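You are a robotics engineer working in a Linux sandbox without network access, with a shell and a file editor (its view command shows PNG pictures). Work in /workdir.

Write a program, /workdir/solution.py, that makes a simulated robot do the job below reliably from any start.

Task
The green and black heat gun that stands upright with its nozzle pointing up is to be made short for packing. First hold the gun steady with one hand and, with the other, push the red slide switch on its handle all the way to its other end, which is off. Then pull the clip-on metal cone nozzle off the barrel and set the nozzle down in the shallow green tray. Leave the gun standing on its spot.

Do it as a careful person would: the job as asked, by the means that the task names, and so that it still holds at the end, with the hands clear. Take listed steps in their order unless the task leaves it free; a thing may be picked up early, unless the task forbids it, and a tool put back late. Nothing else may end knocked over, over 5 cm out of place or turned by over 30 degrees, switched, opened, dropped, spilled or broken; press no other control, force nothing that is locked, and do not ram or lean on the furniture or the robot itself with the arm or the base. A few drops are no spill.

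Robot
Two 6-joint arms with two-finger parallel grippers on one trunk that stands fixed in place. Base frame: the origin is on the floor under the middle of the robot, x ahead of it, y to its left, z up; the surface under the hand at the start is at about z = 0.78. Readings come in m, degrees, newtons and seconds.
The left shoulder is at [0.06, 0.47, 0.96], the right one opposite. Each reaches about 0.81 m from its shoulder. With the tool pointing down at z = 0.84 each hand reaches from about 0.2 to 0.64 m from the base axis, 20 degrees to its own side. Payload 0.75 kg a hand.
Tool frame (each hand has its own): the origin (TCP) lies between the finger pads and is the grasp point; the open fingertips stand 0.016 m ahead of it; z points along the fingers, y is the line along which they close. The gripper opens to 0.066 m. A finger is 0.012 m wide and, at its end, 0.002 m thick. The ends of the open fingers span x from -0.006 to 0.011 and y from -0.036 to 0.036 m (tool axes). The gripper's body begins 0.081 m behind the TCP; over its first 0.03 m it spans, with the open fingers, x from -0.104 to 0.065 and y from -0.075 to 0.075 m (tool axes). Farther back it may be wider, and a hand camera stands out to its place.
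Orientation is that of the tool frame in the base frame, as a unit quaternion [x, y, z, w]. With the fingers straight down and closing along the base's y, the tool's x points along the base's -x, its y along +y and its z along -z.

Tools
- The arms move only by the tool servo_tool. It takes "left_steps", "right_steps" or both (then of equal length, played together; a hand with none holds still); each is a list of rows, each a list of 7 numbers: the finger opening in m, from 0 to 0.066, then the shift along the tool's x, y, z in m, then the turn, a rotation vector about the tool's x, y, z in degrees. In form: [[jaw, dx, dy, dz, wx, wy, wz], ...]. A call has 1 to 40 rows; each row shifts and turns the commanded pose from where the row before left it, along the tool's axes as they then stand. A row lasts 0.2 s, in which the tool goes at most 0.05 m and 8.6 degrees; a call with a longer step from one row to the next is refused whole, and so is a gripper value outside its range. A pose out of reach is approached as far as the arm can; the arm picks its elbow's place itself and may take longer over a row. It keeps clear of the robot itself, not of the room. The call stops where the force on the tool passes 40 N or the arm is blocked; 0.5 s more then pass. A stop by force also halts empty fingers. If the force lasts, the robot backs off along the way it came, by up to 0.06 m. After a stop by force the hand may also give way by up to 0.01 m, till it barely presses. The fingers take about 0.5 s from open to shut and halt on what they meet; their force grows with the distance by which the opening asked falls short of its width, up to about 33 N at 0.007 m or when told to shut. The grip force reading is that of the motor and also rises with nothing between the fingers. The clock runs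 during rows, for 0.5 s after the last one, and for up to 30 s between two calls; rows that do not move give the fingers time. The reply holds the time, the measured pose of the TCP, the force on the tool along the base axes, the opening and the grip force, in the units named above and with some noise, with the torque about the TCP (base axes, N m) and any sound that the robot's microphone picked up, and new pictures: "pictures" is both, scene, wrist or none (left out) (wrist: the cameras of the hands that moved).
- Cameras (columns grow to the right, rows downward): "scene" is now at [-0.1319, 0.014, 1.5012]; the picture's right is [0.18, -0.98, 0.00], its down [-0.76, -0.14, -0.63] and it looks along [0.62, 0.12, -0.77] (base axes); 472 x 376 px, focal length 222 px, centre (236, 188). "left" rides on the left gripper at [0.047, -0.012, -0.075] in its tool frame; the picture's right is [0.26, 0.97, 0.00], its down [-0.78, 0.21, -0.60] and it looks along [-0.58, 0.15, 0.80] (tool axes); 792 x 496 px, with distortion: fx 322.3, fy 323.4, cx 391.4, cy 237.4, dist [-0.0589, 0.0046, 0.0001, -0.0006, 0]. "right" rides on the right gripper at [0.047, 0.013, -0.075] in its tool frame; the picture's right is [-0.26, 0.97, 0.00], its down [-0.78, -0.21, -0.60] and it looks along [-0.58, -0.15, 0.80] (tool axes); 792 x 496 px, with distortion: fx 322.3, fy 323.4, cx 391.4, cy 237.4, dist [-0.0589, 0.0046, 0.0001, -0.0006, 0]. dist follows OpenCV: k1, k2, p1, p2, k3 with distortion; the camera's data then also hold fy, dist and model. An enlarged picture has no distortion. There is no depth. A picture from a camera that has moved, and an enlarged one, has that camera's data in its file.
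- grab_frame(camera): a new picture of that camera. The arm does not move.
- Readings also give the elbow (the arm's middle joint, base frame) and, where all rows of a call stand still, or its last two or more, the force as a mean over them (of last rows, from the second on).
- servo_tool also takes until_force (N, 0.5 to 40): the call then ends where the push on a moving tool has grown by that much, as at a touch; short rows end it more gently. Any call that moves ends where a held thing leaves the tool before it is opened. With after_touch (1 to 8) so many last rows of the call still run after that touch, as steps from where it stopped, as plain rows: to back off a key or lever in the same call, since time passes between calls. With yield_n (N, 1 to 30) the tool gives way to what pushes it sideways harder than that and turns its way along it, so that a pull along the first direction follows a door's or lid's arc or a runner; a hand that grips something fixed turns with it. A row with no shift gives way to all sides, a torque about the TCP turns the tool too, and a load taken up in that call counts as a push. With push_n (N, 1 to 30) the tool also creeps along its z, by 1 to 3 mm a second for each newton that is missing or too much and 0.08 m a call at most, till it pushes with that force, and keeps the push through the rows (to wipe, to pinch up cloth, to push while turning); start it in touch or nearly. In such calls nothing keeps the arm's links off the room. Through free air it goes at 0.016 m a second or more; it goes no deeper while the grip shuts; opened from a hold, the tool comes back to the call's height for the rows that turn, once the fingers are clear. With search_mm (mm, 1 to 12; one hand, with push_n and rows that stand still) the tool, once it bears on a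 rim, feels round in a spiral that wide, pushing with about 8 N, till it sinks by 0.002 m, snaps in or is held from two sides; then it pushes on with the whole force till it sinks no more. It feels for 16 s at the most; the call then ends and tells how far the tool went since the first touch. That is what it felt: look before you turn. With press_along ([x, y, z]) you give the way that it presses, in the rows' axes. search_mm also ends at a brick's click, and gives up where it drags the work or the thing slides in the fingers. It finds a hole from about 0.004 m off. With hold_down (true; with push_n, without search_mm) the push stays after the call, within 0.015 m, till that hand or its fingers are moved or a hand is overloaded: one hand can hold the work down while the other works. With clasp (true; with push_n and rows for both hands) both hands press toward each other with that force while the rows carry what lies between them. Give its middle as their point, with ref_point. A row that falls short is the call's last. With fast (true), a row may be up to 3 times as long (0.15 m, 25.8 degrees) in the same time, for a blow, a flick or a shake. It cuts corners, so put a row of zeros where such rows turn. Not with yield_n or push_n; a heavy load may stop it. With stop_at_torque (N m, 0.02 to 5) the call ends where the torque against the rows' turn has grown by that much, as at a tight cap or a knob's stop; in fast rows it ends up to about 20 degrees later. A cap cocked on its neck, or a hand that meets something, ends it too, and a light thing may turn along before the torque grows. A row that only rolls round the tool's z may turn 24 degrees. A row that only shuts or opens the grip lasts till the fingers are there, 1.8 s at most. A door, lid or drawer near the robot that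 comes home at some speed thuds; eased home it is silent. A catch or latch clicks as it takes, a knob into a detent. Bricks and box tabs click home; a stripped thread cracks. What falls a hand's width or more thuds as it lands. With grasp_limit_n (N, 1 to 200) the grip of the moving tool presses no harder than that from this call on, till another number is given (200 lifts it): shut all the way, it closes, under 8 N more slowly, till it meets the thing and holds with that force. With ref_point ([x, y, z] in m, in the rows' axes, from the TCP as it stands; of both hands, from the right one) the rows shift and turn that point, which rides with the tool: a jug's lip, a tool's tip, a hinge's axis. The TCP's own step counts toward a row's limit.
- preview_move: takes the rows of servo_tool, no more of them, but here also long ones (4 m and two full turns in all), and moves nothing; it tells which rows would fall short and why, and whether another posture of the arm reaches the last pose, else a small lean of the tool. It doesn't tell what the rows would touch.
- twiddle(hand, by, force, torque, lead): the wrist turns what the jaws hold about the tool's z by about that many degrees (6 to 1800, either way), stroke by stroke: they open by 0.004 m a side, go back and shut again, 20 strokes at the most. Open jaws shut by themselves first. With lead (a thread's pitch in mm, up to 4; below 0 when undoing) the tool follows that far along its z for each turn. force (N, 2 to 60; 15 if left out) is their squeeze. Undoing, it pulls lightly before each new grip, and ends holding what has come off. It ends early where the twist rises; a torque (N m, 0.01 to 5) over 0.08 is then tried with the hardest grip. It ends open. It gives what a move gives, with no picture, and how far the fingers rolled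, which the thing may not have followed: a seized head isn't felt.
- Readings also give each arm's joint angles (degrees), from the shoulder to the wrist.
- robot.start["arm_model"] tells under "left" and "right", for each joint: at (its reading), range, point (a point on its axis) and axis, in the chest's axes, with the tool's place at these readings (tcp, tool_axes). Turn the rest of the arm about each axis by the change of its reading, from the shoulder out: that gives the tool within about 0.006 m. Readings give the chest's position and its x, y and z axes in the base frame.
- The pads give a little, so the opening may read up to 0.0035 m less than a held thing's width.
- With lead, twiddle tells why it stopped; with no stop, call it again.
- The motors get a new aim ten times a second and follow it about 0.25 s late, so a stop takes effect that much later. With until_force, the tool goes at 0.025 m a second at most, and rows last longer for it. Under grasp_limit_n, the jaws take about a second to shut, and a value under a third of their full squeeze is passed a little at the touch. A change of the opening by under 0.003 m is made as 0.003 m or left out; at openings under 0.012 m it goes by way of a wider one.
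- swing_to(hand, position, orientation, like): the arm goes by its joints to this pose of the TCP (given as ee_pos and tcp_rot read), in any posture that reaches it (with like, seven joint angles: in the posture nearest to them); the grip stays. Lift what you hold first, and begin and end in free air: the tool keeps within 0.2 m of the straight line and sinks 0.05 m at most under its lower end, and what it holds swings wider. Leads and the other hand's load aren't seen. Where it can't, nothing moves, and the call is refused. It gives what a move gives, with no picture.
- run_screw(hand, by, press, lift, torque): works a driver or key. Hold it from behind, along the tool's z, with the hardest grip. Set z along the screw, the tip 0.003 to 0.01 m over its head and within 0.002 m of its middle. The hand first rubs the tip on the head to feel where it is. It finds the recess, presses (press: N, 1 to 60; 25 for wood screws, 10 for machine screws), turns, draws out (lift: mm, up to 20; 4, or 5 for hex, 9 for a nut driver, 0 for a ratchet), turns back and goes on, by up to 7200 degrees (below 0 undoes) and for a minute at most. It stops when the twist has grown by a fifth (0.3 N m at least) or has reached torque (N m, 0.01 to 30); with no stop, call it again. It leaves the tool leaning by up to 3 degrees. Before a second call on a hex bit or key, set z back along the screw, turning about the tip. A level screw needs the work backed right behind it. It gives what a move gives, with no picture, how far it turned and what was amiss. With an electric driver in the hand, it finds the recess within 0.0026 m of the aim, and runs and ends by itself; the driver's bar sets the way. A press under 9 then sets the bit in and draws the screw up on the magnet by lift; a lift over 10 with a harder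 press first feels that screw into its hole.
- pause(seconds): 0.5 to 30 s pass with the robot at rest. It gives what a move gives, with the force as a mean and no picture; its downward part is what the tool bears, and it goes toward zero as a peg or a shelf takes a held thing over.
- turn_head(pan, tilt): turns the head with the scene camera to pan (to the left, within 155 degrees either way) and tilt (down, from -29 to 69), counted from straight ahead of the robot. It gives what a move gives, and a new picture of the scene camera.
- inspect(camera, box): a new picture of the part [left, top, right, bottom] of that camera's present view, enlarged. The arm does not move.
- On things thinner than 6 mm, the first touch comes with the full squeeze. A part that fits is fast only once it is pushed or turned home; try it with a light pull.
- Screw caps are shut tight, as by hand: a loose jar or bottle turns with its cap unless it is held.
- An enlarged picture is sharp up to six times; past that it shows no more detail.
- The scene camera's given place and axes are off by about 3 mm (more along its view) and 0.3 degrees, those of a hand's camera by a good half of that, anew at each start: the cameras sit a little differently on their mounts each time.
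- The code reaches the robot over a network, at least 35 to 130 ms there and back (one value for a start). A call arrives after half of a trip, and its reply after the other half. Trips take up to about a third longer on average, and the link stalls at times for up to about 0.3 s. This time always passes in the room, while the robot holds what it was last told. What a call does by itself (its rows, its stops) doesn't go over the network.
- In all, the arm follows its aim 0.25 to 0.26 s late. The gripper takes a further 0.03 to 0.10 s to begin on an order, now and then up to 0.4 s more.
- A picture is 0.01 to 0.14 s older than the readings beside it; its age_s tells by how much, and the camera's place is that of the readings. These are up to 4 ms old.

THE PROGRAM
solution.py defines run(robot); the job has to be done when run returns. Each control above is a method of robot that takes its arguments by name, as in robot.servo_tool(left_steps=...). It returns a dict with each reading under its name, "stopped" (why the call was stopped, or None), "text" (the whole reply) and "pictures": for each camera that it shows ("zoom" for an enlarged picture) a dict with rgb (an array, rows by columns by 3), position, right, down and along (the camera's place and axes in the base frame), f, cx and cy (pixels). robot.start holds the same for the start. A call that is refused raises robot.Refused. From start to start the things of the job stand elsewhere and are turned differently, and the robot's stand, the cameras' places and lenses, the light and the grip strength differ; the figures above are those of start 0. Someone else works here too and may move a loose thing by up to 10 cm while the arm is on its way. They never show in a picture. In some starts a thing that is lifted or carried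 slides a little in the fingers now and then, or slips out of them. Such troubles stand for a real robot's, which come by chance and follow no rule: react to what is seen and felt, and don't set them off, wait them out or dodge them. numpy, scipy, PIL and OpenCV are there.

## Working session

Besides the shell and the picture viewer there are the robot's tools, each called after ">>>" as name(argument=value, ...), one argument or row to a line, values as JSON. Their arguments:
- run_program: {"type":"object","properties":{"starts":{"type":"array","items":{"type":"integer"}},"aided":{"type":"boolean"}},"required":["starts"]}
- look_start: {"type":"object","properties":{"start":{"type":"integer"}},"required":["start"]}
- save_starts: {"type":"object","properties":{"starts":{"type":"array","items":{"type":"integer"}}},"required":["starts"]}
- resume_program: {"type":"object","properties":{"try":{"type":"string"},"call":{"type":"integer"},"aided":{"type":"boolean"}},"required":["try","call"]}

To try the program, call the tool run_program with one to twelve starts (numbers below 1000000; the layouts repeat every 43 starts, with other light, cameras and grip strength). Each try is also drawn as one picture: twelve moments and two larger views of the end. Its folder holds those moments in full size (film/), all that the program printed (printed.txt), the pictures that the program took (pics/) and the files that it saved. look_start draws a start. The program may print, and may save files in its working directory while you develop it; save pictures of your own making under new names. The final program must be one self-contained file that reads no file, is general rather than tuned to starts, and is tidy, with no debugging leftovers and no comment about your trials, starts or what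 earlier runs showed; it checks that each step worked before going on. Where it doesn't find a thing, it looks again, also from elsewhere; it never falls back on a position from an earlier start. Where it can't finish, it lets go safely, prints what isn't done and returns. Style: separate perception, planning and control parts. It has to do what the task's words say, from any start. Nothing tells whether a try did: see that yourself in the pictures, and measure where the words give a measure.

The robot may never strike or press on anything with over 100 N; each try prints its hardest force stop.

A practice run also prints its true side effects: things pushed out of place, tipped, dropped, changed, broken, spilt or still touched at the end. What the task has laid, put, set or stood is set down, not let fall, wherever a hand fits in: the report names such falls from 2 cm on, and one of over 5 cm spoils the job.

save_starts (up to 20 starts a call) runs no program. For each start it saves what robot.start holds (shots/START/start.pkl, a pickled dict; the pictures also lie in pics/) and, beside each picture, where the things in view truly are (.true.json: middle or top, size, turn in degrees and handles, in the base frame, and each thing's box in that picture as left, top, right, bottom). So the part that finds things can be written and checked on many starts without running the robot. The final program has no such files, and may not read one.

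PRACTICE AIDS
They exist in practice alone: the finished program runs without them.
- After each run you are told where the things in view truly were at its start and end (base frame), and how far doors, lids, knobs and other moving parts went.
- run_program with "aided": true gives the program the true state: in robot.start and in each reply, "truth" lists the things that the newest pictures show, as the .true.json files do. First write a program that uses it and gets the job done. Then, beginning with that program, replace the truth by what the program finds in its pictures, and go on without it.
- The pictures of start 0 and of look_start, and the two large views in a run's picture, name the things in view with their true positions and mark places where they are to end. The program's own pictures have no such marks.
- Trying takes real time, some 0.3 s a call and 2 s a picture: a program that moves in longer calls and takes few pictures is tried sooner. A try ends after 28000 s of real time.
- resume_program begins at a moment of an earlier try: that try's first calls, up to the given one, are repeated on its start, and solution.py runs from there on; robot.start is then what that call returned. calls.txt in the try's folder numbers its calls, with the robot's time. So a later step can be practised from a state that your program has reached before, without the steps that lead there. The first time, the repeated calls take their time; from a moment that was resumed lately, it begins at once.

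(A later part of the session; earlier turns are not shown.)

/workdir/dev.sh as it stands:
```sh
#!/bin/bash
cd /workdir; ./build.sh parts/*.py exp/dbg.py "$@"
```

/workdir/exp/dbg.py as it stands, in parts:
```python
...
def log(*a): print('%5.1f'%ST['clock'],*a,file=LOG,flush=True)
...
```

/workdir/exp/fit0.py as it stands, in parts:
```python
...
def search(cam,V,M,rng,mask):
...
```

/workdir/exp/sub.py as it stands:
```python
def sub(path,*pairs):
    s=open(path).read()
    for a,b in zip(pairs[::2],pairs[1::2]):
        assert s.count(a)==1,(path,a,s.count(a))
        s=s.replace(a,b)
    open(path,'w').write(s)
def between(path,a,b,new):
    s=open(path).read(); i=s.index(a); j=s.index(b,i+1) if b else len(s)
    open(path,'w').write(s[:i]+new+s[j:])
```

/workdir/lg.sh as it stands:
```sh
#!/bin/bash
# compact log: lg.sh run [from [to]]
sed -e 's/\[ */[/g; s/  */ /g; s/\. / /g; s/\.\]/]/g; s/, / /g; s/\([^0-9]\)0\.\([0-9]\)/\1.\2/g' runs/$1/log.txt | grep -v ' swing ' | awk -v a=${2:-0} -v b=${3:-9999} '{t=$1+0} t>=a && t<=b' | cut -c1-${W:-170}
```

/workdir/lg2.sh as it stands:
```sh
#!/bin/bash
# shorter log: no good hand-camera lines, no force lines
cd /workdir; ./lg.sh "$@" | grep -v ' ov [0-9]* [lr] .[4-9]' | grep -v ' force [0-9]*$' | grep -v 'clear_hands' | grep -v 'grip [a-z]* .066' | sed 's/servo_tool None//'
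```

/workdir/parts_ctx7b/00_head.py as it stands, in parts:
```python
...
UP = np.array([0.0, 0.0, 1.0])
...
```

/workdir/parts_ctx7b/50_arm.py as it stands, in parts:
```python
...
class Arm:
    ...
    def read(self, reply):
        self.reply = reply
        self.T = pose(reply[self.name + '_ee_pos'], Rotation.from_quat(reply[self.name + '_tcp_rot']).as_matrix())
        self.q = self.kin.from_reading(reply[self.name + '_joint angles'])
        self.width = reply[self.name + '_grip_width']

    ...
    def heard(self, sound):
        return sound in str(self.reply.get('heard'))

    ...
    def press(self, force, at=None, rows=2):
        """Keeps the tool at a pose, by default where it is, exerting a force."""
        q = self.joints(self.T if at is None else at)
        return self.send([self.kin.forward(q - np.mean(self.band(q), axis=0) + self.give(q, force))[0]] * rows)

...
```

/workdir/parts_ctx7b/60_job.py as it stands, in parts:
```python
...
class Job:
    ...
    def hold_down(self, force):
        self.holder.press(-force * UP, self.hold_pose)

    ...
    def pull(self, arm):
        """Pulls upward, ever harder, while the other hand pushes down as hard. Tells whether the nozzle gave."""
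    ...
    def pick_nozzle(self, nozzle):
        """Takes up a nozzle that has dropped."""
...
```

>>> run_program(
  starts=[2150,2151,2152,2153,2154,2155,2156,2157,2158,2159,2160,2161],
  aided=true,
)

```text
start 2150: the program ran to its end; ended at 151 s after 149 calls; force stops 0; side effects: none; picture: runs/057_start2150/film.png
truly, at the start (base frame, m): standing heat gun middle [0.431, -0.027, 0.906], turned -74.0 degrees; standing heat gun switch middle [0.42, -0.03, 0.868], slid to 0.016 (shut 0.0, open 0.016); clip-on cone nozzle middle [0.493, -0.009, 1.046], turned -74.0 degrees; passed tray top [0.36, 0.246, 0.784], turned 5.0 degrees; passed tray middle [0.36, 0.246, 0.795], turned 5.0 degrees
truly, at the end (base frame, m): standing heat gun middle [0.43, -0.03, 0.906], turned -73.0 degrees; standing heat gun switch middle [0.434, -0.029, 0.874], slid to 0.0 (shut 0.0, open 0.016); clip-on cone nozzle middle [0.404, 0.264, 0.814], turned 30.0 degrees; passed tray top [0.363, 0.249, 0.784], turned 5.0 degrees; parts tray middle [0.39, -0.419, 0.84], turned 89.0 degrees
truly, parts that move: standing heat gun switch slides from 0 (shut) to 16 (open) mm: 16 at the start, -0 to 16 on the way, 0 at the end

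start 2151: the program ran to its end; ended at 200 s after 190 calls; force stops 0; side effects: none; picture: runs/057_start2151/film.png
truly, at the start (base frame, m): standing heat gun middle [0.406, -0.252, 0.906], turned -3.0 degrees; standing heat gun switch middle [0.406, -0.263, 0.868], slid to 0.016 (shut 0.0, open 0.016); clip-on cone nozzle middle [0.41, -0.187, 1.046], turned -3.0 degrees; passed tray top [0.384, 0.221, 0.784], turned 40.0 degrees
truly, at the end (base frame, m): standing heat gun middle [0.417, -0.245, 0.906], turned 0.0 degrees; standing heat gun switch middle [0.417, -0.241, 0.874], slid to 0.0 (shut 0.0, open 0.016); clip-on cone nozzle middle [0.367, 0.17, 0.814], turned -42.0 degrees; passed tray top [0.383, 0.215, 0.784], turned 40.0 degrees; parts tray middle [0.44, -0.569, 0.84], turned 89.0 degrees
truly, parts that move: standing heat gun switch slides from 0 (shut) to 16 (open) mm: 16 at the start, -0 to 16 on the way, 0 at the end

start 2152: the program ran to its end; ended at 167 s after 159 calls; force stops 0; side effects: none; picture: runs/057_start2152/film.png
truly, at the start (base frame, m): standing heat gun middle [0.397, -0.016, 0.906], turned -142.0 degrees; standing heat gun switch middle [0.391, -0.007, 0.868], slid to 0.016 (shut 0.0, open 0.016); clip-on cone nozzle middle [0.437, -0.067, 1.046], turned -142.0 degrees; passed tray top [0.327, 0.224, 0.784], turned -13.0 degrees; passed tray middle [0.327, 0.224, 0.795], turned -13.0 degrees
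truly, at the end (base frame, m): standing heat gun middle [0.4, -0.019, 0.906], turned -142.0 degrees; standing heat gun switch middle [0.403, -0.022, 0.874], slid to 0.0 (shut 0.0, open 0.016); clip-on cone nozzle middle [0.386, 0.23, 0.814], turned -53.0 degrees; passed tray top [0.332, 0.223, 0.784], turned -13.0 degrees; parts tray middle [0.446, -0.5, 0.84], turned 89.0 degrees
truly, parts that move: standing heat gun switch slides from 0 (shut) to 16 (open) mm: 16 at the start, -0 to 16 on the way, 0 at the end

start 2153: the program ran to its end; ended at 160 s after 155 calls; force stops 0; side effects: none; picture: runs/057_start2153/film.png
truly, at the start (base frame, m): standing heat gun middle [0.389, -0.08, 0.906], turned 105.0 degrees; standing heat gun switch middle [0.399, -0.077, 0.868], slid to 0.016 (shut 0.0, open 0.016); clip-on cone nozzle middle [0.326, -0.096, 1.046], turned 105.0 degrees; passed tray top [0.366, 0.271, 0.784], turned -8.0 degrees; passed tray middle [0.366, 0.271, 0.795], turned -8.0 degrees
truly, at the end (base frame, m): standing heat gun middle [0.388, -0.079, 0.906], turned 105.0 degrees; clip-on cone nozzle middle [0.416, 0.284, 0.814], turned -146.0 degrees; passed tray top [0.369, 0.283, 0.784], turned -7.0 degrees; parts tray middle [0.44, -0.434, 0.84], turned 89.0 degrees
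truly, parts that move: standing heat gun switch slides from 0 (shut) to 16 (open) mm: 16 at the start, -0 to 16 on the way, 0 at the end

start 2154: the program ran to its end; ended at 185 s after 191 calls; force stops 0; side effects: none; picture: runs/057_start2154/film.png
truly, at the start (base frame, m): standing heat gun middle [0.404, -0.045, 0.906], turned 3.0 degrees; standing heat gun switch middle [0.405, -0.056, 0.868], slid to 0.016 (shut 0.0, open 0.016); clip-on cone nozzle middle [0.401, 0.02, 1.046], turned 3.0 degrees; passed tray top [0.363, 0.216, 0.784], turned -116.0 degrees; passed tray middle [0.363, 0.216, 0.795], turned -116.0 degrees
truly, at the end (base frame, m): standing heat gun middle [0.409, -0.048, 0.906], turned 3.0 degrees; standing heat gun switch middle [0.409, -0.044, 0.874], slid to 0.0 (shut 0.0, open 0.016); clip-on cone nozzle middle [0.335, 0.174, 0.814], turned -35.0 degrees; passed tray top [0.353, 0.221, 0.784], turned -117.0 degrees; parts tray middle [0.44, -0.45, 0.84], turned 89.0 degrees; tied cord bundle middle [0.689, -0.592, 1.335], turned 80.0 degrees
truly, parts that move: standing heat gun switch slides from 0 (shut) to 16 (open) mm: 16 at the start, -0 to 16 on the way, 0 at the end

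start 2155: the program ran to its end; ended at 155 s after 147 calls; force stops 0; side effects: none; picture: runs/057_start2155/film.png
truly, at the start (base frame, m): standing heat gun middle [0.436, -0.087, 0.906], turned -167.0 degrees; standing heat gun switch middle [0.434, -0.076, 0.868], slid to 0.016 (shut 0.0, open 0.016); clip-on cone nozzle middle [0.451, -0.15, 1.046], turned -167.0 degrees; passed tray top [0.437, 0.3, 0.784], turned 6.0 degrees
truly, at the end (base frame, m): standing heat gun middle [0.438, -0.089, 0.906], turned -167.0 degrees; standing heat gun switch middle [0.439, -0.093, 0.874], slid to 0.0 (shut 0.0, open 0.016); clip-on cone nozzle middle [0.489, 0.332, 0.814], turned -63.0 degrees; passed tray top [0.434, 0.302, 0.784], turned 7.0 degrees; parts tray middle [0.44, -0.55, 0.84], turned 89.0 degrees
truly, parts that move: standing heat gun switch slides from 0 (shut) to 16 (open) mm: 16 at the start, -0 to 16 on the way, 0 at the end

start 2156: the program ran to its end; ended at 170 s after 153 calls; force stops 0; side effects: none; picture: runs/057_start2156/film.png
truly, at the start (base frame, m): standing heat gun middle [0.324, -0.109, 0.906], turned -110.0 degrees; standing heat gun switch middle [0.314, -0.105, 0.868], slid to 0.016 (shut 0.0, open 0.016); clip-on cone nozzle middle [0.385, -0.131, 1.046], turned -110.0 degrees; passed tray top [0.386, 0.171, 0.784], turned 177.0 degrees; passed tray middle [0.386, 0.171, 0.795], turned 177.0 degrees; parts tray middle [0.39, -0.441, 0.84], turned 89.0 degrees
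truly, at the end (base frame, m): standing heat gun middle [0.327, -0.112, 0.906], turned -112.0 degrees; standing heat gun switch middle [0.33, -0.113, 0.874], slid to 0.0 (shut 0.0, open 0.016); clip-on cone nozzle middle [0.421, 0.176, 0.814], turned -38.0 degrees; passed tray top [0.386, 0.17, 0.784], turned 176.0 degrees; parts tray middle [0.39, -0.441, 0.84], turned 89.0 degrees
truly, parts that move: standing heat gun switch slides from 0 (shut) to 16 (open) mm: 16 at the start, 0 to 16 on the way, 0 at the end

start 2157: the program ran to its end; ended at 152 s after 154 calls; force stops 0; side effects: none; picture: runs/057_start2157/film.png
truly, at the start (base frame, m): standing heat gun middle [0.397, -0.114, 0.906], turned 109.0 degrees; clip-on cone nozzle middle [0.336, -0.135, 1.046], turned 109.0 degrees; passed tray top [0.387, 0.164, 0.784], turned -177.0 degrees
truly, at the end (base frame, m): standing heat gun middle [0.399, -0.116, 0.906], turned 108.0 degrees; standing heat gun switch middle [0.395, -0.118, 0.874], slid to 0.0 (shut 0.0, open 0.016); clip-on cone nozzle middle [0.431, 0.175, 0.814], turned -130.0 degrees; passed tray top [0.386, 0.164, 0.784], turned -177.0 degrees; parts tray middle [0.44, -0.516, 0.84], turned 89.0 degrees
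truly, parts that move: standing heat gun switch slides from 0 (shut) to 16 (open) mm: 16 at the start, -0 to 16 on the way, 0 at the end

start 2158: the program ran to its end; ended at 349 s after 324 calls; force stops 0; side effects: none; picture: runs/057_start2158/film.png
truly, at the start (base frame, m): standing heat gun middle [0.327, -0.29, 0.906], turned -160.0 degrees; standing heat gun switch middle [0.324, -0.28, 0.868], slid to 0.016 (shut 0.0, open 0.016); clip-on cone nozzle middle [0.35, -0.351, 1.046], turned -160.0 degrees; passed tray top [0.371, -0.007, 0.784], turned 142.0 degrees
truly, at the end (base frame, m): standing heat gun middle [0.331, -0.283, 0.906], turned -157.0 degrees; standing heat gun switch middle [0.333, -0.286, 0.874], slid to 0.0 (shut 0.0, open 0.016); clip-on cone nozzle middle [0.43, -0.021, 0.814], turned 142.0 degrees; passed tray top [0.371, -0.006, 0.784], turned 142.0 degrees; parts tray middle [0.39, -0.663, 0.84], turned 89.0 degrees
truly, parts that move: standing heat gun switch slides from 0 (shut) to 16 (open) mm: 16 at the start, -0 to 16 on the way, 0 at the end
trouble: the gun is out of reach of one arm

start 2159: the program ran to its end; ended at 182 s after 172 calls; force stops 0; side effects: none; picture: runs/057_start2159/film.png
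truly, at the start (base frame, m): standing heat gun middle [0.344, -0.003, 0.906], turned -5.0 degrees; standing heat gun switch middle [0.343, -0.013, 0.868], slid to 0.016 (shut 0.0, open 0.016); clip-on cone nozzle middle [0.349, 0.062, 1.046], turned -5.0 degrees; passed tray top [0.447, 0.29, 0.784], turned 115.0 degrees; parts tray middle [0.44, -0.483, 0.84], turned 89.0 degrees; passed tray middle [0.447, 0.29, 0.795], turned 115.0 degrees
truly, at the end (base frame, m): standing heat gun middle [0.347, -0.003, 0.906], turned -5.0 degrees; standing heat gun switch middle [0.348, 0.001, 0.874], slid to 0.0 (shut 0.0, open 0.016); clip-on cone nozzle middle [0.434, 0.24, 0.814], turned 18.0 degrees; passed tray top [0.438, 0.289, 0.784], turned 114.0 degrees; parts tray middle [0.44, -0.483, 0.84], turned 89.0 degrees
truly, parts that move: standing heat gun switch slides from 0 (shut) to 16 (open) mm: 16 at the start, -0 to 16 on the way, 0 at the end

start 2160: the program ran to its end; ended at 159 s after 156 calls; force stops 0; side effects: none; picture: runs/057_start2160/film.png
truly, at the start (base frame, m): standing heat gun middle [0.389, -0.134, 0.906], turned -112.0 degrees; standing heat gun switch middle [0.379, -0.13, 0.868], slid to 0.016 (shut 0.0, open 0.016); clip-on cone nozzle middle [0.449, -0.159, 1.046], turned -112.0 degrees; passed tray top [0.524, 0.144, 0.784], turned -100.0 degrees
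truly, at the end (base frame, m): standing heat gun middle [0.392, -0.136, 0.906], turned -113.0 degrees; standing heat gun switch middle [0.395, -0.138, 0.874], slid to 0.0 (shut 0.0, open 0.016); clip-on cone nozzle middle [0.556, 0.091, 0.814], turned -115.0 degrees; passed tray top [0.528, 0.137, 0.784], turned -99.0 degrees
truly, parts that move: standing heat gun switch slides from 0 (shut) to 16 (open) mm: 16 at the start, -0 to 16 on the way, 0 at the end

start 2161: the program ran to its end; ended at 199 s after 204 calls; force stops 0; side effects: none; picture: runs/057_start2161/film.png
truly, at the start (base frame, m): standing heat gun middle [0.417, -0.046, 0.906], turned -49.0 degrees; standing heat gun switch middle [0.409, -0.053, 0.868], slid to 0.016 (shut 0.0, open 0.016); clip-on cone nozzle middle [0.466, -0.004, 1.046], turned -49.0 degrees; passed tray top [0.334, 0.227, 0.784], turned 13.0 degrees; passed tray middle [0.334, 0.227, 0.795], turned 13.0 degrees
truly, at the end (base frame, m): standing heat gun middle [0.415, -0.05, 0.906], turned -48.0 degrees; standing heat gun switch middle [0.418, -0.047, 0.874], slid to 0.0 (shut 0.0, open 0.016); clip-on cone nozzle middle [0.399, 0.22, 0.814], turned -155.0 degrees; passed tray top [0.34, 0.224, 0.784], turned 13.0 degrees; parts tray middle [0.39, -0.516, 0.84], turned 89.0 degrees
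truly, parts that move: standing heat gun switch slides from 0 (shut) to 16 (open) mm: 16 at the start, -0 to 16 on the way, 0 at the end
trouble: the left arm was stopped: stopped in row 8 (left hand): the held thing left the tool; the commanded pose is now the measured one
```

```bash
cd /workdir; python3 rep.py 057
```

```text
057_start2150 ongun:0.67 R0.8 L0.0 c4 c4 p16/F8 L0.6 pop14 t1/1 t24/23 T t8/6 end150.6
057_start2151 ongun:0.64 L1.9 R0.2 c6 c8 p19/F11 R0.5 L4.0 pop22 t1/0 t33/32 T t2/0 end199.9
057_start2152 ongun:0.77 R0.2 L0.1 c5 c7 p16/F10 L0.8 pop14 t2/0 t29/25 T t4/0 end166.4
057_start2153 ongun:0.62 R0.2 L0.1 c18 c18 p23/F21 L0.3 pop14 t4/2 t25/20 T t5/3 end160.1
057_start2154 ongun:0.59 L0.0 R0.0 c9 c9 p18/F12 R0.5 L0.2 pop12 t3/1 t14/14 T t3/3 end184.9
057_start2155 ongun:0.73 R0.5 L0.2 c10 c10 p15/F13 L2.6 pop22 t2/0 t40/38 T t38/36 t8/4 end154.2
057_start2156 ongun:0.64 R0.9 L0.2 c3 c3 p19/F6 L1.3 pop14 t3/1 t36/35 T t31/28 t9/5 end169.4
057_start2157 ongun:0.64 R0.4 L0.2 c21 p19/F25 L1.1 pop12 t3/0 t32/29 T t28/25 t7/2 end151.3
057_start2158 ongun:0.72 SHIFT R0.6 T [61.7 the gun is out of reach of one arm] SHIFT R0.0 T R0.0 L0.1 c12 c15 p16/F17 L1.9 R0.0 pop16 t3/0 t7/3 T t6/3 SHIFT R0.7 T end348.9
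057_start2159 ongun:0.74 L0.0 R0.0 c5 p17/F11 R0.1 L0.1 pop14 t1/1 t4/3 T t3/3 end181.5
057_start2160 ongun:0.66 R0.4 L0.1 c3 c3 p15/F6 L3.3 pop20 t3/0 t40/36 T t7/2 end159.0
057_start2161 ongun:0.66 R0.8 L0.1 c3 c6 p16/F9 L0.3 pop18 <114.3 STOP stopped in row 8 (left hand): the held thing left the tool; the commanded pose is now the > [114.3 the left arm was stopped: stopped in row 8 (left h] ongun:0.28 PICK L3.1 t109/108 t24/26 T t8/8 end198.6
```

```bash
cd /workdir; W=165 ./lg2.sh 057_start2161 104 135 | head -24; awk '$2+0>107 && $2+0<116' runs/057_start2161/moves.txt | cut -c1-150; echo; W=150 ./lg2.sh 057_start2158 0 135 | grep 'scene\|approach\|touched\|TROUBLE\|shift' | head -40
```

```text
104.0 press left [0 0 14] z 1.0472 [4 -2 -4] .0365 g[.415 -.05 .906] y-48.0 t0 sw.0 n[.463 -.005 1.052] t2
105.4 press left [0 0 16] z 1.0492 [-1 2 -9] .0365 g[.415 -.05 .906] y-48.0 t0 sw.0 n[.463 -.005 1.054] t2
106.4 press right [-0 -0 -18] z .9635 [-0 0 21] .0566 g[.415 -.05 .906] y-48.0 t0 sw.0 n[.463 -.006 1.055] t2
107.8 ! 119  pop
107.8 press left [0 0 18] z 1.0663 [-0 0 -9] .0365 g[.415 -.051 .906] y-47.0 t0 sw.0 n[.462 -.007 1.072] t4
108.8 relax left z 1.0644 [-7 6 -8] .0343 g[.415 -.051 .906] y-47.0 t0 sw.0 n[.462 .0 1.066] t5
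109.7 relax right z .9636 [-3 -1 1] .0566 g[.415 -.051 .906] y-47.0 t0 sw.0 n[.461 .0 1.067] t5
110.7 press right [-0 -0 -5] z .9638 [4 -0 6] .0566 g[.415 -.05 .906] y-48.0 t0 sw.0 n[.461 .0 1.068] t5
114.3 ! 124 servo_tool stopped in row 8 (left hand): the held thing left the tool; the commanded pose is now the measured one thud
114.3 TROUBLE the left arm was stopped: stopped in row 8 (left hand): the held thing left the tool; the commanded pose is now the measured one g[.415 -.05 .906] y-48
115.1 relax left z 1.0727 [-0 -1 -1] .0 g[.415 -.05 .906] y-48.0 t0 sw.0 n[.405 .125 .795] t109
119.6 relax right z .9638 [-2 -2 0] .0566 g[.415 -.05 .906] y-48.0 t0 sw.0 n[.405 .125 .795] t109
129.3 survey call 133
130.3 scene ov 36 .71 151 [.464 -.0124] yaw -47.0 g[.415 -.05 .906] y-48.0 t0 sw.0 n[.405 .125 .795] t109
130.3 survey call 135
132.8 scene ov 37 .69 146 [.4638 -.0124] yaw -47.0 g[.415 -.05 .906] y-48.0 t0 sw.0 n[.405 .125 .795] t109
132.8 on gun False [('.25' 44) ('.27' 48) ('.28' 58)]
132.8 find_nozzle call 138
132.8 nozzle ov 38 .74 76 [.4041 .1201 .7944] [-.6771 .6644 -.3165] g[.415 -.05 .906] y-48.0 t0 sw.0 n[.405 .125 .795] t109
132.8 pick_nozzle call 140
132.8 approach left 3.1(az-20 p53 r-156) q[53 30 109 -64 21 -114]
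119 107.8 l 4 [ 0.455  -0.008   1.0663] [ 39.7  23.   81.6  74.8  36.8 -87.8] F [ 1. -1. -8.] 0.0365 [-5.7 -0.1 -1.8]
122 110.7 r 2 [0.4577 0.0013 0.9638] [ 37.1  33.8  91.7 -69.8 -46.6  54.4] F [ 4. -0.  6.] 0.0566 [13.7  2.1  3.9]
123 111.6 l 2 [ 0.4541 -0.0031  1.0674] [ 39.9  22.9  77.3  59.   40.  -76.6] F [-1.  0. -8.] 0.0343 [-12.5  -1.5  -6.8]
124 114.3 l 12 [0.4418 0.0577 1.0725] [ 34.6  13.8  90.4  65.2  42.7 -86.7] F [-6.  3. -2.] 0.0 [ 50.5  -3.9 -87.9]

 3.5 scene ov 1 .72 198 [.3495 -.3484] yaw 200.2 g[.327 -.29 .906] y-160.0 t0 sw.016 n[.35 -.351 1.046] t0
 3.5 shift_gun call 5
 3.5 approach right .6(az-7 p12 r-0) q[55 -4 157 71 -67 -27]
 17.5 scene ov 2 .71 180 [.3493 -.3483] yaw 200.2 g[.327 -.29 .906] y-160.0 t0 sw.016 n[.35 -.351 1.046] t0
 20.7 scene ov 3 .70 164 [.3496 -.3482] yaw 200.3 g[.327 -.29 .906] y-160.0 t0 sw.016 n[.35 -.351 1.046] t0
 34.9 scene ov 10 .71 130 [.3504 -.3481] yaw 200.7 g[.328 -.29 .906] y-160.0 t0 sw.016 n[.35 -.351 1.047] t0
 50.8 touched True [.3782 -.2352 .9809] .0572 g[.341 -.181 .907] y-139.0 t1 sw.016 n[.386 -.227 1.047] t1
 61.7 scene ov 11 .72 191 [.3808 -.229 ] yaw 221.3 g[.338 -.183 .906] y-139.0 t0 sw.016 n[.381 -.232 1.046] t0
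 61.7 TROUBLE the gun is out of reach of one arm g[.338 -.183 .906] y-139.0 t0 sw.016 n[.381 -.232 1.046] t0
 65.3 scene ov 12 .73 191 [.3806 -.229 ] yaw 221.4 g[.338 -.183 .906] y-139.0 t0 sw.016 n[.381 -.232 1.046] t0
 65.3 shift_gun call 51
 65.3 approach right .0(az37 p12 r-0) q[37 0 150 0 -48 0]
 72.9 scene ov 13 .74 193 [.3808 -.2291] yaw 221.3 g[.338 -.183 .906] y-139.0 t0 sw.016 n[.381 -.232 1.046] t0
 74.8 scene ov 14 .72 187 [.3807 -.2291] yaw 221.3 g[.338 -.183 .906] y-139.0 t0 sw.016 n[.381 -.232 1.046] t0
 91.1 scene ov 21 .75 163 [.3802 -.229 ] yaw 221.4 g[.338 -.183 .906] y-138.0 t0 sw.016 n[.381 -.232 1.047] t0
103.5 touched True [.3568 -.2105 .9649] .0582 g[.315 -.161 .906] y-138.0 t1 sw.016 n[.357 -.211 1.047] t1
115.4 scene ov 22 .73 190 [.3583 -.206 ] yaw 221.7 g[.316 -.16 .906] y-138.0 t0 sw.016 n[.359 -.208 1.046] t0
115.4 approach right .0(az42 p12 r0) q[42 0 150 0 -49 0]
121.6 scene ov 23 .75 193 [.3584 -.206 ] yaw 221.7 g[.316 -.16 .906] y-138.0 t0 sw.016 n[.359 -.208 1.046] t0
123.5 scene ov 24 .72 185 [.3584 -.206 ] yaw 221.7 g[.316 -.16 .906] y-138.0 t0 sw.016 n[.359 -.208 1.046] t0
```

```bash
cd /workdir; W=150 ./lg.sh 057_start2161 78 104.5 | grep -v fingers; awk '$2+0>95 && $2+0<108 && $3=="l"' runs/057_start2161/moves.txt | cut -c1-110;  cat > exp/gripstat.py <<'E'
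import glob,re
out=[]
for d in sorted(glob.glob('runs/0[3-9]*_start*')):
    try: L=open(d+'/log.txt').read().split('\n')
    except: continue
    for i,l in enumerate(L):
        if 'pull_nozzle call' in l:
            w=[];ap=''
            for m in L[i+1:]:
                if 'lay_nozzle' in m or 'pull_nozzle' in m or 'TROUBLE' in m: break
                a=re.search(r'approach (\w)\w+ [\d.]+\(az\S+ p(\S+)',m)
                if a: ap=a[1]+a[2]; w=[]
                a=re.search(r'grip (\w)\w+ 0.0 (\S+)',m)
                if a: w=[float(a[2])]
                a=re.search(r'(press|relax) (\w)\w+ .*\] (0\.0\d*)',m)
                if a and w and a[2]==ap[0]: w.append(float(a[3]))
            if w and w[0]<0.045: out.append('%s %s %.1f>%.1f'%(d[5:].replace('_start','/'),ap,1000*w[0],1000*w[-1]))
print('; '.join(out))
E
python3 exp/gripstat.py
```

```text
 78.4 grip left .066 .066 .0 g[.414 -.049 .906] y-48.0 t0 sw.0 n[.462 -.005 1.046] t0
 82.6 grip left .066 .066 .1 g[.414 -.049 .906] y-48.0 t0 sw.0 n[.462 -.005 1.046] t0
 83.7 ov 30 l .78 80 3 [-6.8 3.4 -6.2] [3.1 -2.9 -.6] F [-16 8 -2] 
 85.6 ov 31 l .74 93 1 [-1.4 -.7 2.7] [.1 -.3 -.1] F [-15 11 -2] 
 87.2 ov 32 l .65 99 1 [.6 -.6 1.2] [.1 -.4 .1] F [-15 12 -3] 
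 88.5 ov 33 l .63 106 1 [-.5 .3 .1] [-.1 0 0 ] F [-15 14 -1] 
 92.7 ov 34 l .68 132 1 [-1.1 -.8 .8] [.6 -.1 .1] F [-2 2 -9] 
 95.9 ov 35 l .64 127 1 [.5 .2 .3] [-.3 .1 0 ] F [15 -11 -3] 
 95.9 arrived call 110 g[.414 -.049 .906] y-48.0 t0 sw.0 n[.462 -.005 1.046] t0
 97.4 grip left .0 .0386 33.2 g[.414 -.049 .906] y-48.0 t0 sw.0 n[.462 -.005 1.047] t0
 98.4 press right [-0 -0 -10] z .9638 [0 0 11] .0566 g[.414 -.049 .906] y-48.0 t0 sw.0 n[.462 -.005 1.047] t0
 99.8 press left [0 0 10] z 1.0300 [-5 4 -13] .0386 g[.415 -.049 .906] y-48.0 t0 sw.0 n[.463 -.005 1.05] t2
101.7 press left [0 0 12] z 1.0468 [1 0 -6] .0365 g[.415 -.05 .906] y-48.0 t0 sw.0 n[.463 -.005 1.052] t1
102.6 press right [-0 -0 -14] z .9638 [5 3 14] .0566 g[.415 -.05 .906] y-48.0 t0 sw.0 n[.463 -.005 1.052] t2
104.0 press left [0 0 14] z 1.0472 [4 -2 -4] .0365 g[.415 -.05 .906] y-48.0 t0 sw.0 n[.463 -.005 1.052] t2
109 95.9 l 2 [ 0.454  -0.0034  1.0262] [ 39.9  24.9  82.4  67.5  36.9 -87.7] F [ 15. -11.  -3.] 0.066 [-2.5 -3
111 97.4 l 3 [ 0.4539 -0.0032  1.0271] [ 39.8  24.9  82.5  67.9  36.8 -87.9] F [ 18. -14.   0.] 0.0386 [0. 0. 
113 99.8 l 4 [ 0.4549 -0.0035  1.03  ] [ 39.7  24.8  82.6  69.6  37.  -87.7] F [ -6.   6. -14.] 0.0386 [-22.  
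114 101.7 l 4 [ 0.4562 -0.0061  1.0468] [ 39.7  24.   82.3  72.7  36.4 -88.2] F [ 2. -0. -4.] 0.0365 [-5.7  0.
116 104.0 l 4 [ 0.456  -0.0061  1.0472] [ 39.7  24.   82.2  72.6  36.4 -88.2] F [ 4. -3. -4.] 0.0365 [-5.7  0.
117 105.4 l 4 [ 0.4564 -0.0061  1.0492] [ 39.6  23.9  82.1  72.9  36.6 -87.6] F [  3.  -1. -11.] 0.0365 [-5.7 
119 107.8 l 4 [ 0.455  -0.008   1.0663] [ 39.7  23.   81.6  74.8  36.8 -87.8] F [ 1. -1. -8.] 0.0365 [-5.7 -0.
030/10 l-0 39.2>38.5; 030/18 l-0 38.5>38.5; 030/19 l32 39.5>38.8; 030/20 r40 39.1>39.1; 030/22 l-0 38.9>38.6; 030/25 r40 39.2>38.8; 030/27 l8 38.4>38.4; 030/57 l24 39.1>38.9; 031/10 l-0 39.3>38.5; 032/10 l-0 39.3>39.3; 032/11 l24 38.6>38.6; 032/13 l24 39.8>39.6; 032/15 l32 39.1>38.7; 032/16 l32 38.9>39.1; 032/2 l16 38.4>34.9; 032/3 l24 39.5>39.5; 032/4 l32 39.5>39.1; 032/7 l16 38.9>38.9; 032/9 l40 39.6>39.5; 038/17 l32 39.6>39.6; 038/21 r40 38.5>38.2; 038/23 l32 39.6>39.4; 038/24 l24 39.6>38.9; 038/26 l16 39.6>39.6; 038/28 l40 39.6>39.6; 038/29 l24 39.6>39.6; 038/30 r40 39.2>38.4; 038/31 r40 39.4>38.8; 047/1075 l16 38.9>38.9; 047/1077 l16 38.6>38.6; 047/1080 l-0 38.7>38.7; 047/1083 r40 39.1>39.1; 047/1085 l-0 39.4>39.0; 047/1087 l-0 39.2>38.9; 047/1089 l24 39.0>38.7; 047/1091 l32 39.2>30.9; 047/1091 l32 38.9>39.1; 047/1095 r40 38.8>38.8; 047/1097 l-0 38.8>38.4; 047/1100 r40 39.1>38.7; 047/1106 r40 39.6>39.6; 054/10 l-0 39.3>39.0; 054/1076 l-0 39.5>39.5; 054/1078 l24 39.5>39.4; 054/1085 l-0 39.5>39.2; 054/1093 l16 38.8>38.8; 054/1094 l8 38.6>38.6; 054/1096 r40 38.6>38.6; 054/53 l-0 39.5>38.9; 055/1119 l8 39.6>39.6; 055/1121 l24 39.0>38.8; 055/1128 l-0 39.5>39.0; 055/1137 l16 39.0>38.7; 055/1139 r40 39.4>39.4; 057/2150 l16 38.9>38.9; 057/2151 l8 39.6>39.6; 057/2152 l16 38.5>38.5; 057/2153 l24 39.6>39.4; 057/2154 l32 39.5>39.0; 057/2155 l-0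 38.6>38.6; 057/2156 l8 39.3>39.0; 057/2157 l8 38.7>38.7; 057/2158 r40 38.8>38.4; 057/2159 l40 39.6>39.6; 057/2160 l-0 39.4>39.4; 057/2161 l24 38.6>34.3
```

```bash
cd /workdir; python3 - <<'E'
import sys; sys.path.insert(0,'exp')
from sub import *
between('parts/60_job.py','''    def pull(self, arm):''','''    def pick_nozzle(''','''    def pull(self, arm):
        """Pulls upward, ever harder, while the other hand pushes down as hard. Tells whether the nozzle gave.
        Fingers that slide from the collar onto the cone end the pull, since they would not keep their hold."""
        start, width = arm.T, arm.width
        for force in np.arange(10, 37, 2):
            if force % 4 == 2:
                self.hold_down(force)
            free = arm.heard('pop') or arm.press(force * UP, start, 4)
            slid = width - arm.width > 0.0015
            if arm.heard('pop') or (arm.T[2, 3] - start[2, 3] > 0.03 and not slid):
                return True
            if slid or not free:
                break
        return False

''')
E
./dev.sh
```

```text
(no output)
```

>>> run_program(
  starts=[2161,2162,2163,2164,2165,2166,2167,2168,2169,2170,2171,2172],
  aided=true,
)

```text
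start 2161: the program ran to its end; ended at 143 s after 142 calls; force stops 0; side effects: none; picture: runs/058_start2161/film.png
truly, at the start (base frame, m): standing heat gun middle [0.417, -0.046, 0.906], turned -49.0 degrees; standing heat gun switch middle [0.409, -0.053, 0.868], slid to 0.016 (shut 0.0, open 0.016); clip-on cone nozzle middle [0.466, -0.004, 1.046], turned -49.0 degrees; passed tray top [0.334, 0.227, 0.784], turned 13.0 degrees; passed tray middle [0.334, 0.227, 0.795], turned 13.0 degrees
truly, at the end (base frame, m): standing heat gun middle [0.418, -0.05, 0.906], turned -49.0 degrees; standing heat gun switch middle [0.421, -0.047, 0.874], slid to 0.0 (shut 0.0, open 0.016); clip-on cone nozzle middle [0.394, 0.211, 0.814], turned 30.0 degrees; passed tray top [0.336, 0.226, 0.784], turned 13.0 degrees; parts tray middle [0.39, -0.516, 0.84], turned 89.0 degrees
truly, parts that move: standing heat gun switch slides from 0 (shut) to 16 (open) mm: 16 at the start, -0 to 16 on the way, 0 at the end

start 2162: the program ran to its end; ended at 251 s after 250 calls; force stops 0; side effects: none; picture: runs/058_start2162/film.png
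truly, at the start (base frame, m): standing heat gun middle [0.395, -0.225, 0.906], turned -176.0 degrees; standing heat gun switch middle [0.395, -0.214, 0.868], slid to 0.016 (shut 0.0, open 0.016); clip-on cone nozzle middle [0.4, -0.29, 1.046], turned -176.0 degrees; passed tray top [0.423, 0.177, 0.784], turned -83.0 degrees
truly, at the end (base frame, m): standing heat gun middle [0.397, -0.227, 0.906], turned -176.0 degrees; standing heat gun switch middle [0.397, -0.231, 0.874], slid to 0.0 (shut 0.0, open 0.016); clip-on cone nozzle middle [0.404, 0.143, 0.814], turned 151.0 degrees; passed tray top [0.423, 0.179, 0.784], turned -83.0 degrees; parts tray middle [0.39, -0.611, 0.84], turned 89.0 degrees
truly, parts that move: standing heat gun switch slides from 0 (shut) to 16 (open) mm: 16 at the start, -0 to 16 on the way, 0 at the end

start 2163: the program ran to its end; ended at 154 s after 155 calls; force stops 0; side effects: none; picture: runs/058_start2163/film.png
truly, at the start (base frame, m): standing heat gun middle [0.346, -0.108, 0.906], turned 92.0 degrees; standing heat gun switch middle [0.357, -0.107, 0.868], slid to 0.016 (shut 0.0, open 0.016); clip-on cone nozzle middle [0.281, -0.11, 1.046], turned 92.0 degrees; passed tray top [0.37, 0.303, 0.784], turned 114.0 degrees; passed tray middle [0.37, 0.303, 0.795], turned 114.0 degrees
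truly, at the end (base frame, m): standing heat gun middle [0.341, -0.104, 0.906], turned 93.0 degrees; clip-on cone nozzle middle [0.388, 0.246, 0.814], turned 128.0 degrees; passed tray top [0.372, 0.3, 0.784], turned 114.0 degrees; parts tray middle [0.39, -0.527, 0.84], turned 89.0 degrees
truly, parts that move: standing heat gun switch slides from 0 (shut) to 16 (open) mm: 16 at the start, -0 to 16 on the way, 0 at the end

start 2164: the program ran to its end; ended at 176 s after 187 calls; force stops 0; side effects: none; picture: runs/058_start2164/film.png
truly, at the start (base frame, m): standing heat gun middle [0.308, -0.183, 0.906], turned 43.0 degrees; standing heat gun switch middle [0.315, -0.191, 0.868], slid to 0.016 (shut 0.0, open 0.016); clip-on cone nozzle middle [0.264, -0.135, 1.046], turned 43.0 degrees; passed tray top [0.361, 0.173, 0.784], turned -168.0 degrees
truly, at the end (base frame, m): standing heat gun middle [0.31, -0.184, 0.906], turned 41.0 degrees; standing heat gun switch middle [0.307, -0.181, 0.874], slid to 0.0 (shut 0.0, open 0.016); clip-on cone nozzle middle [0.413, 0.142, 0.814], turned 133.0 degrees; passed tray top [0.363, 0.171, 0.784], turned -169.0 degrees
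truly, parts that move: standing heat gun switch slides from 0 (shut) to 16 (open) mm: 16 at the start, -0 to 16 on the way, 0 at the end

start 2165: the program ran to its end; ended at 182 s after 187 calls; force stops 0; side effects: none; picture: runs/058_start2165/film.png
truly, at the start (base frame, m): standing heat gun middle [0.458, -0.056, 0.906], turned 17.0 degrees; standing heat gun switch middle [0.461, -0.067, 0.868], slid to 0.016 (shut 0.0, open 0.016); clip-on cone nozzle middle [0.439, 0.006, 1.046], turned 17.0 degrees; passed tray top [0.491, 0.229, 0.784], turned -151.0 degrees
truly, at the end (base frame, m): standing heat gun middle [0.46, -0.057, 0.906], turned 16.0 degrees; standing heat gun switch middle [0.459, -0.053, 0.874], slid to 0.0 (shut 0.0, open 0.016); clip-on cone nozzle middle [0.538, 0.245, 0.814], turned 128.0 degrees; passed tray top [0.492, 0.229, 0.784], turned -151.0 degrees
truly, parts that move: standing heat gun switch slides from 0 (shut) to 16 (open) mm: 16 at the start, -0 to 16 on the way, 0 at the end

start 2166: the program ran to its end; ended at 143 s after 147 calls; force stops 0; side effects: none; picture: runs/058_start2166/film.png
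truly, at the start (base frame, m): standing heat gun middle [0.36, -0.044, 0.906], turned 104.0 degrees; standing heat gun switch middle [0.371, -0.041, 0.868], slid to 0.016 (shut 0.0, open 0.016); clip-on cone nozzle middle [0.297, -0.059, 1.046], turned 104.0 degrees; passed tray top [0.424, 0.309, 0.784], turned -42.0 degrees; passed tray middle [0.424, 0.309, 0.795], turned -42.0 degrees
truly, at the end (base frame, m): standing heat gun middle [0.354, -0.04, 0.906], turned 105.0 degrees; clip-on cone nozzle middle [0.457, 0.255, 0.814], turned 148.0 degrees; passed tray top [0.425, 0.308, 0.784], turned -42.0 degrees; parts tray middle [0.39, -0.549, 0.84], turned 89.0 degrees
truly, parts that move: standing heat gun switch slides from 0 (shut) to 16 (open) mm: 16 at the start, -0 to 16 on the way, 0 at the end

start 2167: the program ran to its end; ended at 169 s after 165 calls; force stops 0; side effects: none; picture: runs/058_start2167/film.png
truly, at the start (base frame, m): standing heat gun middle [0.428, 0.019, 0.906], turned 24.0 degrees; standing heat gun switch middle [0.432, 0.009, 0.868], slid to 0.016 (shut 0.0, open 0.016); clip-on cone nozzle middle [0.401, 0.078, 1.046], turned 24.0 degrees; passed tray top [0.414, 0.385, 0.784], turned 24.0 degrees; passed tray middle [0.414, 0.385, 0.795], turned 24.0 degrees
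truly, at the end (base frame, m): standing heat gun middle [0.437, 0.019, 0.906], turned 24.0 degrees; standing heat gun switch middle [0.435, 0.023, 0.874], slid to 0.0 (shut 0.0, open 0.016); clip-on cone nozzle middle [0.468, 0.413, 0.814], turned 139.0 degrees; passed tray top [0.417, 0.385, 0.784], turned 24.0 degrees; parts tray middle [0.39, -0.393, 0.84], turned 89.0 degrees; passed tray middle [0.417, 0.385, 0.795], turned 24.0 degrees
truly, parts that move: standing heat gun switch slides from 0 (shut) to 16 (open) mm: 16 at the start, 0 to 16 on the way, 0 at the end

start 2168: the program ran to its end; ended at 154 s after 142 calls; force stops 0; side effects: none; picture: runs/058_start2168/film.png
truly, at the start (base frame, m): standing heat gun middle [0.481, -0.096, 0.906], turned -46.0 degrees; standing heat gun switch middle [0.473, -0.104, 0.868], slid to 0.016 (shut 0.0, open 0.016); clip-on cone nozzle middle [0.527, -0.051, 1.046], turned -46.0 degrees; passed tray top [0.438, 0.298, 0.784], turned 97.0 degrees
truly, at the end (base frame, m): standing heat gun middle [0.481, -0.099, 0.906], turned -45.0 degrees; standing heat gun switch middle [0.484, -0.097, 0.874], slid to 0.0 (shut 0.0, open 0.016); clip-on cone nozzle middle [0.438, 0.257, 0.814], turned -70.0 degrees; passed tray top [0.44, 0.299, 0.784], turned 97.0 degrees; parts tray middle [0.49, -0.391, 0.84], turned 89.0 degrees
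truly, parts that move: standing heat gun switch slides from 0 (shut) to 16 (open) mm: 16 at the start, -0 to 16 on the way, 0 at the end

start 2169: the program ran to its end; ended at 141 s after 146 calls; force stops 0; side effects: none; picture: runs/058_start2169/film.png
truly, at the start (base frame, m): standing heat gun middle [0.475, -0.026, 0.906], turned -81.0 degrees; standing heat gun switch middle [0.464, -0.028, 0.868], slid to 0.016 (shut 0.0, open 0.016); clip-on cone nozzle middle [0.539, -0.016, 1.046], turned -81.0 degrees; passed tray top [0.376, 0.227, 0.784], turned 73.0 degrees; passed tray middle [0.376, 0.227, 0.795], turned 73.0 degrees
truly, at the end (base frame, m): standing heat gun middle [0.474, -0.027, 0.906], turned -80.0 degrees; standing heat gun switch middle [0.478, -0.027, 0.874], slid to 0.0 (shut 0.0, open 0.016); clip-on cone nozzle middle [0.387, 0.165, 0.814], turned -89.0 degrees; passed tray top [0.377, 0.223, 0.784], turned 73.0 degrees; parts tray middle [0.44, -0.505, 0.84], turned 89.0 degrees
truly, parts that move: standing heat gun switch slides from 0 (shut) to 16 (open) mm: 16 at the start, -0 to 16 on the way, 0 at the end

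start 2170: the program ran to its end; ended at 302 s after 293 calls; force stops 0; side effects: none; picture: runs/058_start2170/film.png
truly, at the start (base frame, m): standing heat gun middle [0.328, -0.318, 0.906], turned -45.0 degrees; standing heat gun switch middle [0.321, -0.326, 0.868], slid to 0.016 (shut 0.0, open 0.016); clip-on cone nozzle middle [0.374, -0.272, 1.046], turned -45.0 degrees; passed tray top [0.366, 0.03, 0.784], turned 120.0 degrees; parts tray middle [0.39, -0.666, 0.84], turned 89.0 degrees
truly, at the end (base frame, m): standing heat gun middle [0.33, -0.321, 0.906], turned -45.0 degrees; standing heat gun switch middle [0.333, -0.318, 0.874], slid to 0.0 (shut 0.0, open 0.016); clip-on cone nozzle middle [0.371, 0.018, 0.814], turned -26.0 degrees; passed tray top [0.372, 0.02, 0.784], turned 120.0 degrees
truly, parts that move: standing heat gun switch slides from 0 (shut) to 16 (open) mm: 16 at the start, -0 to 16 on the way, 0 at the end
trouble: the gun has slid in the fingers

start 2171: the program ran to its end; ended at 146 s after 141 calls; force stops 0; side effects: none; picture: runs/058_start2171/film.png
truly, at the start (base frame, m): standing heat gun middle [0.402, -0.23, 0.906], turned 57.0 degrees; standing heat gun switch middle [0.411, -0.236, 0.868], slid to 0.016 (shut 0.0, open 0.016); clip-on cone nozzle middle [0.347, -0.195, 1.046], turned 57.0 degrees; passed tray top [0.395, 0.121, 0.784], turned 164.0 degrees; parts tray middle [0.429, -0.55, 0.84], turned 89.0 degrees
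truly, at the end (base frame, m): standing heat gun middle [0.398, -0.231, 0.906], turned 57.0 degrees; standing heat gun switch middle [0.395, -0.229, 0.874], slid to 0.0 (shut 0.0, open 0.016); clip-on cone nozzle middle [0.337, 0.116, 0.814], turned 25.0 degrees; passed tray top [0.39, 0.123, 0.784], turned 163.0 degrees; parts tray middle [0.429, -0.55, 0.84], turned 89.0 degrees
truly, parts that move: standing heat gun switch slides from 0 (shut) to 16 (open) mm: 16 at the start, -0 to 16 on the way, 0 at the end

start 2172: the program ran to its end; ended at 143 s after 151 calls; force stops 0; side effects: none; picture: runs/058_start2172/film.png
truly, at the start (base frame, m): standing heat gun middle [0.343, -0.182, 0.906], turned -81.0 degrees; standing heat gun switch middle [0.332, -0.183, 0.868], slid to 0.016 (shut 0.0, open 0.016); clip-on cone nozzle middle [0.407, -0.172, 1.046], turned -81.0 degrees; passed tray top [0.445, 0.141, 0.784], turned -68.0 degrees; parts tray middle [0.39, -0.528, 0.84], turned 89.0 degrees
truly, at the end (base frame, m): standing heat gun middle [0.34, -0.183, 0.906], turned -80.0 degrees; standing heat gun switch middle [0.344, -0.183, 0.874], slid to 0.0 (shut 0.0, open 0.016); clip-on cone nozzle middle [0.434, 0.099, 0.814], turned -90.0 degrees; passed tray top [0.441, 0.145, 0.784], turned -69.0 degrees; parts tray middle [0.39, -0.528, 0.84], turned 89.0 degrees
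truly, parts that move: standing heat gun switch slides from 0 (shut) to 16 (open) mm: 16 at the start, -0 to 16 on the way, 0 at the end
```

```bash
cd /workdir; python3 rep.py 058
```

```text
058_start2161 ongun:0.62 R0.8 L0.1 c6 c6 p17/F9 L0.4 pop14 t7/1 t19/17 T t14/13 end142.3
058_start2162 ongun:0.49 SHIFT R0.2 T R0.6 L0.1 c7 c12 p15/F17 L1.8 pop20 t3/0 t40/41 T t40/41 t7/7 SHIFT R0.2 T end250.4
058_start2163 ongun:0.68 R0.2 L0.2 c20 c20 p16/F22 L0.3 pop12 t4/0 t19/15 T t5/3 end152.8
058_start2164 ongun:0.55 L0.3 R0.0 c5 c5 p16/F7 R0.2 L0.6 pop12 t4/0 t16/13 T t13/10 end175.5
058_start2165 ongun:0.58 L0.1 R0.0 c7 c7 p16/F11 R0.5 L0.2 pop t3/2 t14/12 T t8/5 end181.4
058_start2166 ongun:0.62 R0.2 L0.1 c11 c11 p12/F16 L0.1 pop14 t4/1 t8/7 T t5/4 end142.6
058_start2167 ongun:0.59 L0.0 R0.1 c3 c6 p16/F9 R0.3 L0.0 pop14 t4/1 t5/2 T t3/1 end168.6
058_start2168 ongun:0.63 R2.7 L0.4 c4 c12 p16/F17 L2.1 pop14 t7/2 t40/34 T t39/34 t7/0 end153.4
058_start2169 ongun:0.62 R0.7 L0.3 c12 c12 p18/F16 L1.7 pop12 t2/1 t23/23 T t5/4 end140.3
058_start2170 ongun:0.59 SHIFT R0.3 [33.6 the gun has slid in the fingers] T SHIFT R0.7 T L0.6 R0.0 c8 c11 p18/F14 R0.1 pop22 t3/3 t19/17 T t13/10 SHIFT R0.4 T end301.4
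058_start2171 ongun:0.59 L0.8 R0.1 c2 p17/F9 R0.1 pop14 t5/1 t16/13 T t10/4 end145.1
058_start2172 ongun:0.56 R0.9 L0.6 c21 c21 p17/F26 L2.4 pop t2/0 t39/38 T t36/37 t9/7 end143.0
```

```bash
cd /workdir; cp -r parts parts_ctx7c; W=150 ./lg2.sh 058_start2170 24 62 | grep -v ' ov [0-9]* [lr] ' | head -14; awk '$2+0>27 && $2+0<42' runs/058_start2170/moves.txt | grep -v bias | cut -c1-135
```

```text
 24.2 arrived call 26 g[.328 -.318 .906] y-45.0 t0 sw.016 n[.374 -.272 1.046] t0
 25.9 grip right .0 .0572 33.2 g[.329 -.318 .906] y-45.0 t0 sw.016 n[.374 -.272 1.046] t0
 27.1 press right [0 0 0] z .9496 [-3 -0 -1] .0572 g[.329 -.318 .906] y-45.0 t0 sw.016 n[.374 -.272 1.046] t0
 27.1 scene ov 10 .73 153 [.3763 -.2742] yaw -44.5 g[.329 -.318 .906] y-45.0 t0 sw.016 n[.374 -.272 1.046] t0
 33.6 TROUBLE the gun has slid in the fingers g[.327 -.318 .906] y-45.0 t0 sw.016 n[.373 -.271 1.046] t1
 36.7 touched True [.3733 -.2541 .969 ] .0541 g[.328 -.318 .906] y-45.0 t0 sw.016 n[.374 -.271 1.046] t1
 37.5 relax right z .9688 [-3 -0 0] .0541 g[.328 -.318 .906] y-45.0 t0 sw.016 n[.374 -.271 1.046] t1
 46.4 survey call 42
 47.5 scene ov 11 .73 206 [.3763 -.2741] yaw -44.9 g[.328 -.318 .906] y-45.0 t0 sw.016 n[.374 -.271 1.046] t1
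 47.5 switch_off call 44
 47.5 shift_gun call 44
 47.5 approach right .7(az2 p12 r-0) q[57 3 146 65 -62 -28]
 47.5 fingers [-2 -.1 1.2] 67
 54.0 scene ov 12 .76 130 [.3761 -.2741] yaw -44.9 g[.328 -.318 .906] y-45.0 t0 sw.016 n[.374 -.271 1.046] t1
29 27.1 r 2 [ 0.3721 -0.2545  0.9496] [ 21.5  -1.9 152.6 -34.3 -49.8  16.1] F [-3. -0. -1.] 0.0572 [-0.8  0.6 -1.2]
31 29.1 r 5 [ 0.3707 -0.2546  0.9511] [ 21.5  -3.6 152.2 -36.3 -46.8  18.6] F [ -1.  -1. -22.] 0.0572 [-17.8  -0.9  -2.7]
32 31.0 r 4 [ 0.374  -0.2547  0.9696] [ 21.8  -6.2 151.8 -35.3 -46.1  18.9] F [ 4.  0. -5.] 0.0541 [-10.7  -1.9  -2. ]
33 32.4 r 4 [ 0.3723 -0.2541  0.9691] [ 21.6  -6.1 152.  -36.1 -46.8  19.1] F [-1.  3.  0.] 0.0541 [12.4  2.9 -0.8]
34 33.6 r 3 [ 0.3724 -0.2541  0.9691] [ 21.4  -5.8 152.  -36.5 -47.5  19.2] F [-3. -1. 12.] 0.0541 [ 7.2 -0.7  1.3]
35 34.5 r 2 [ 0.3732 -0.254   0.969 ] [ 21.5  -5.5 152.  -35.6 -47.9  18.5] F [-0. -0. 12.] 0.0541 [-0.2  0.2  0.3]
36 35.5 r 2 [ 0.3735 -0.2536  0.9691] [ 21.5  -5.1 152.  -35.2 -48.7  18.1] F [-0. -1. 16.] 0.0541 [4.  0.6 0.3]
37 36.7 r 2 [ 0.3733 -0.2541  0.969 ] [ 21.1  -5.  152.1 -35.9 -49.1  18.4] F [-7.  1. 18.] 0.0541 [ 4.8  0.4 -0.2]
39 38.9 r 3 [ 0.3733 -0.2538  0.969 ] [ 21.2  -4.9 152.  -35.9 -49.2  18.3] F [-1. -2. -2.] 0.066 [0. 0. 0.]
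40 41.6 r 11 [ 0.3088 -0.3266  0.99  ] [ -0.8 -27.2 164.7 -65.9 -53.8  38.4] F [14.  4. -4.] 0.066 [   0.7    1.8 -101.5]
```

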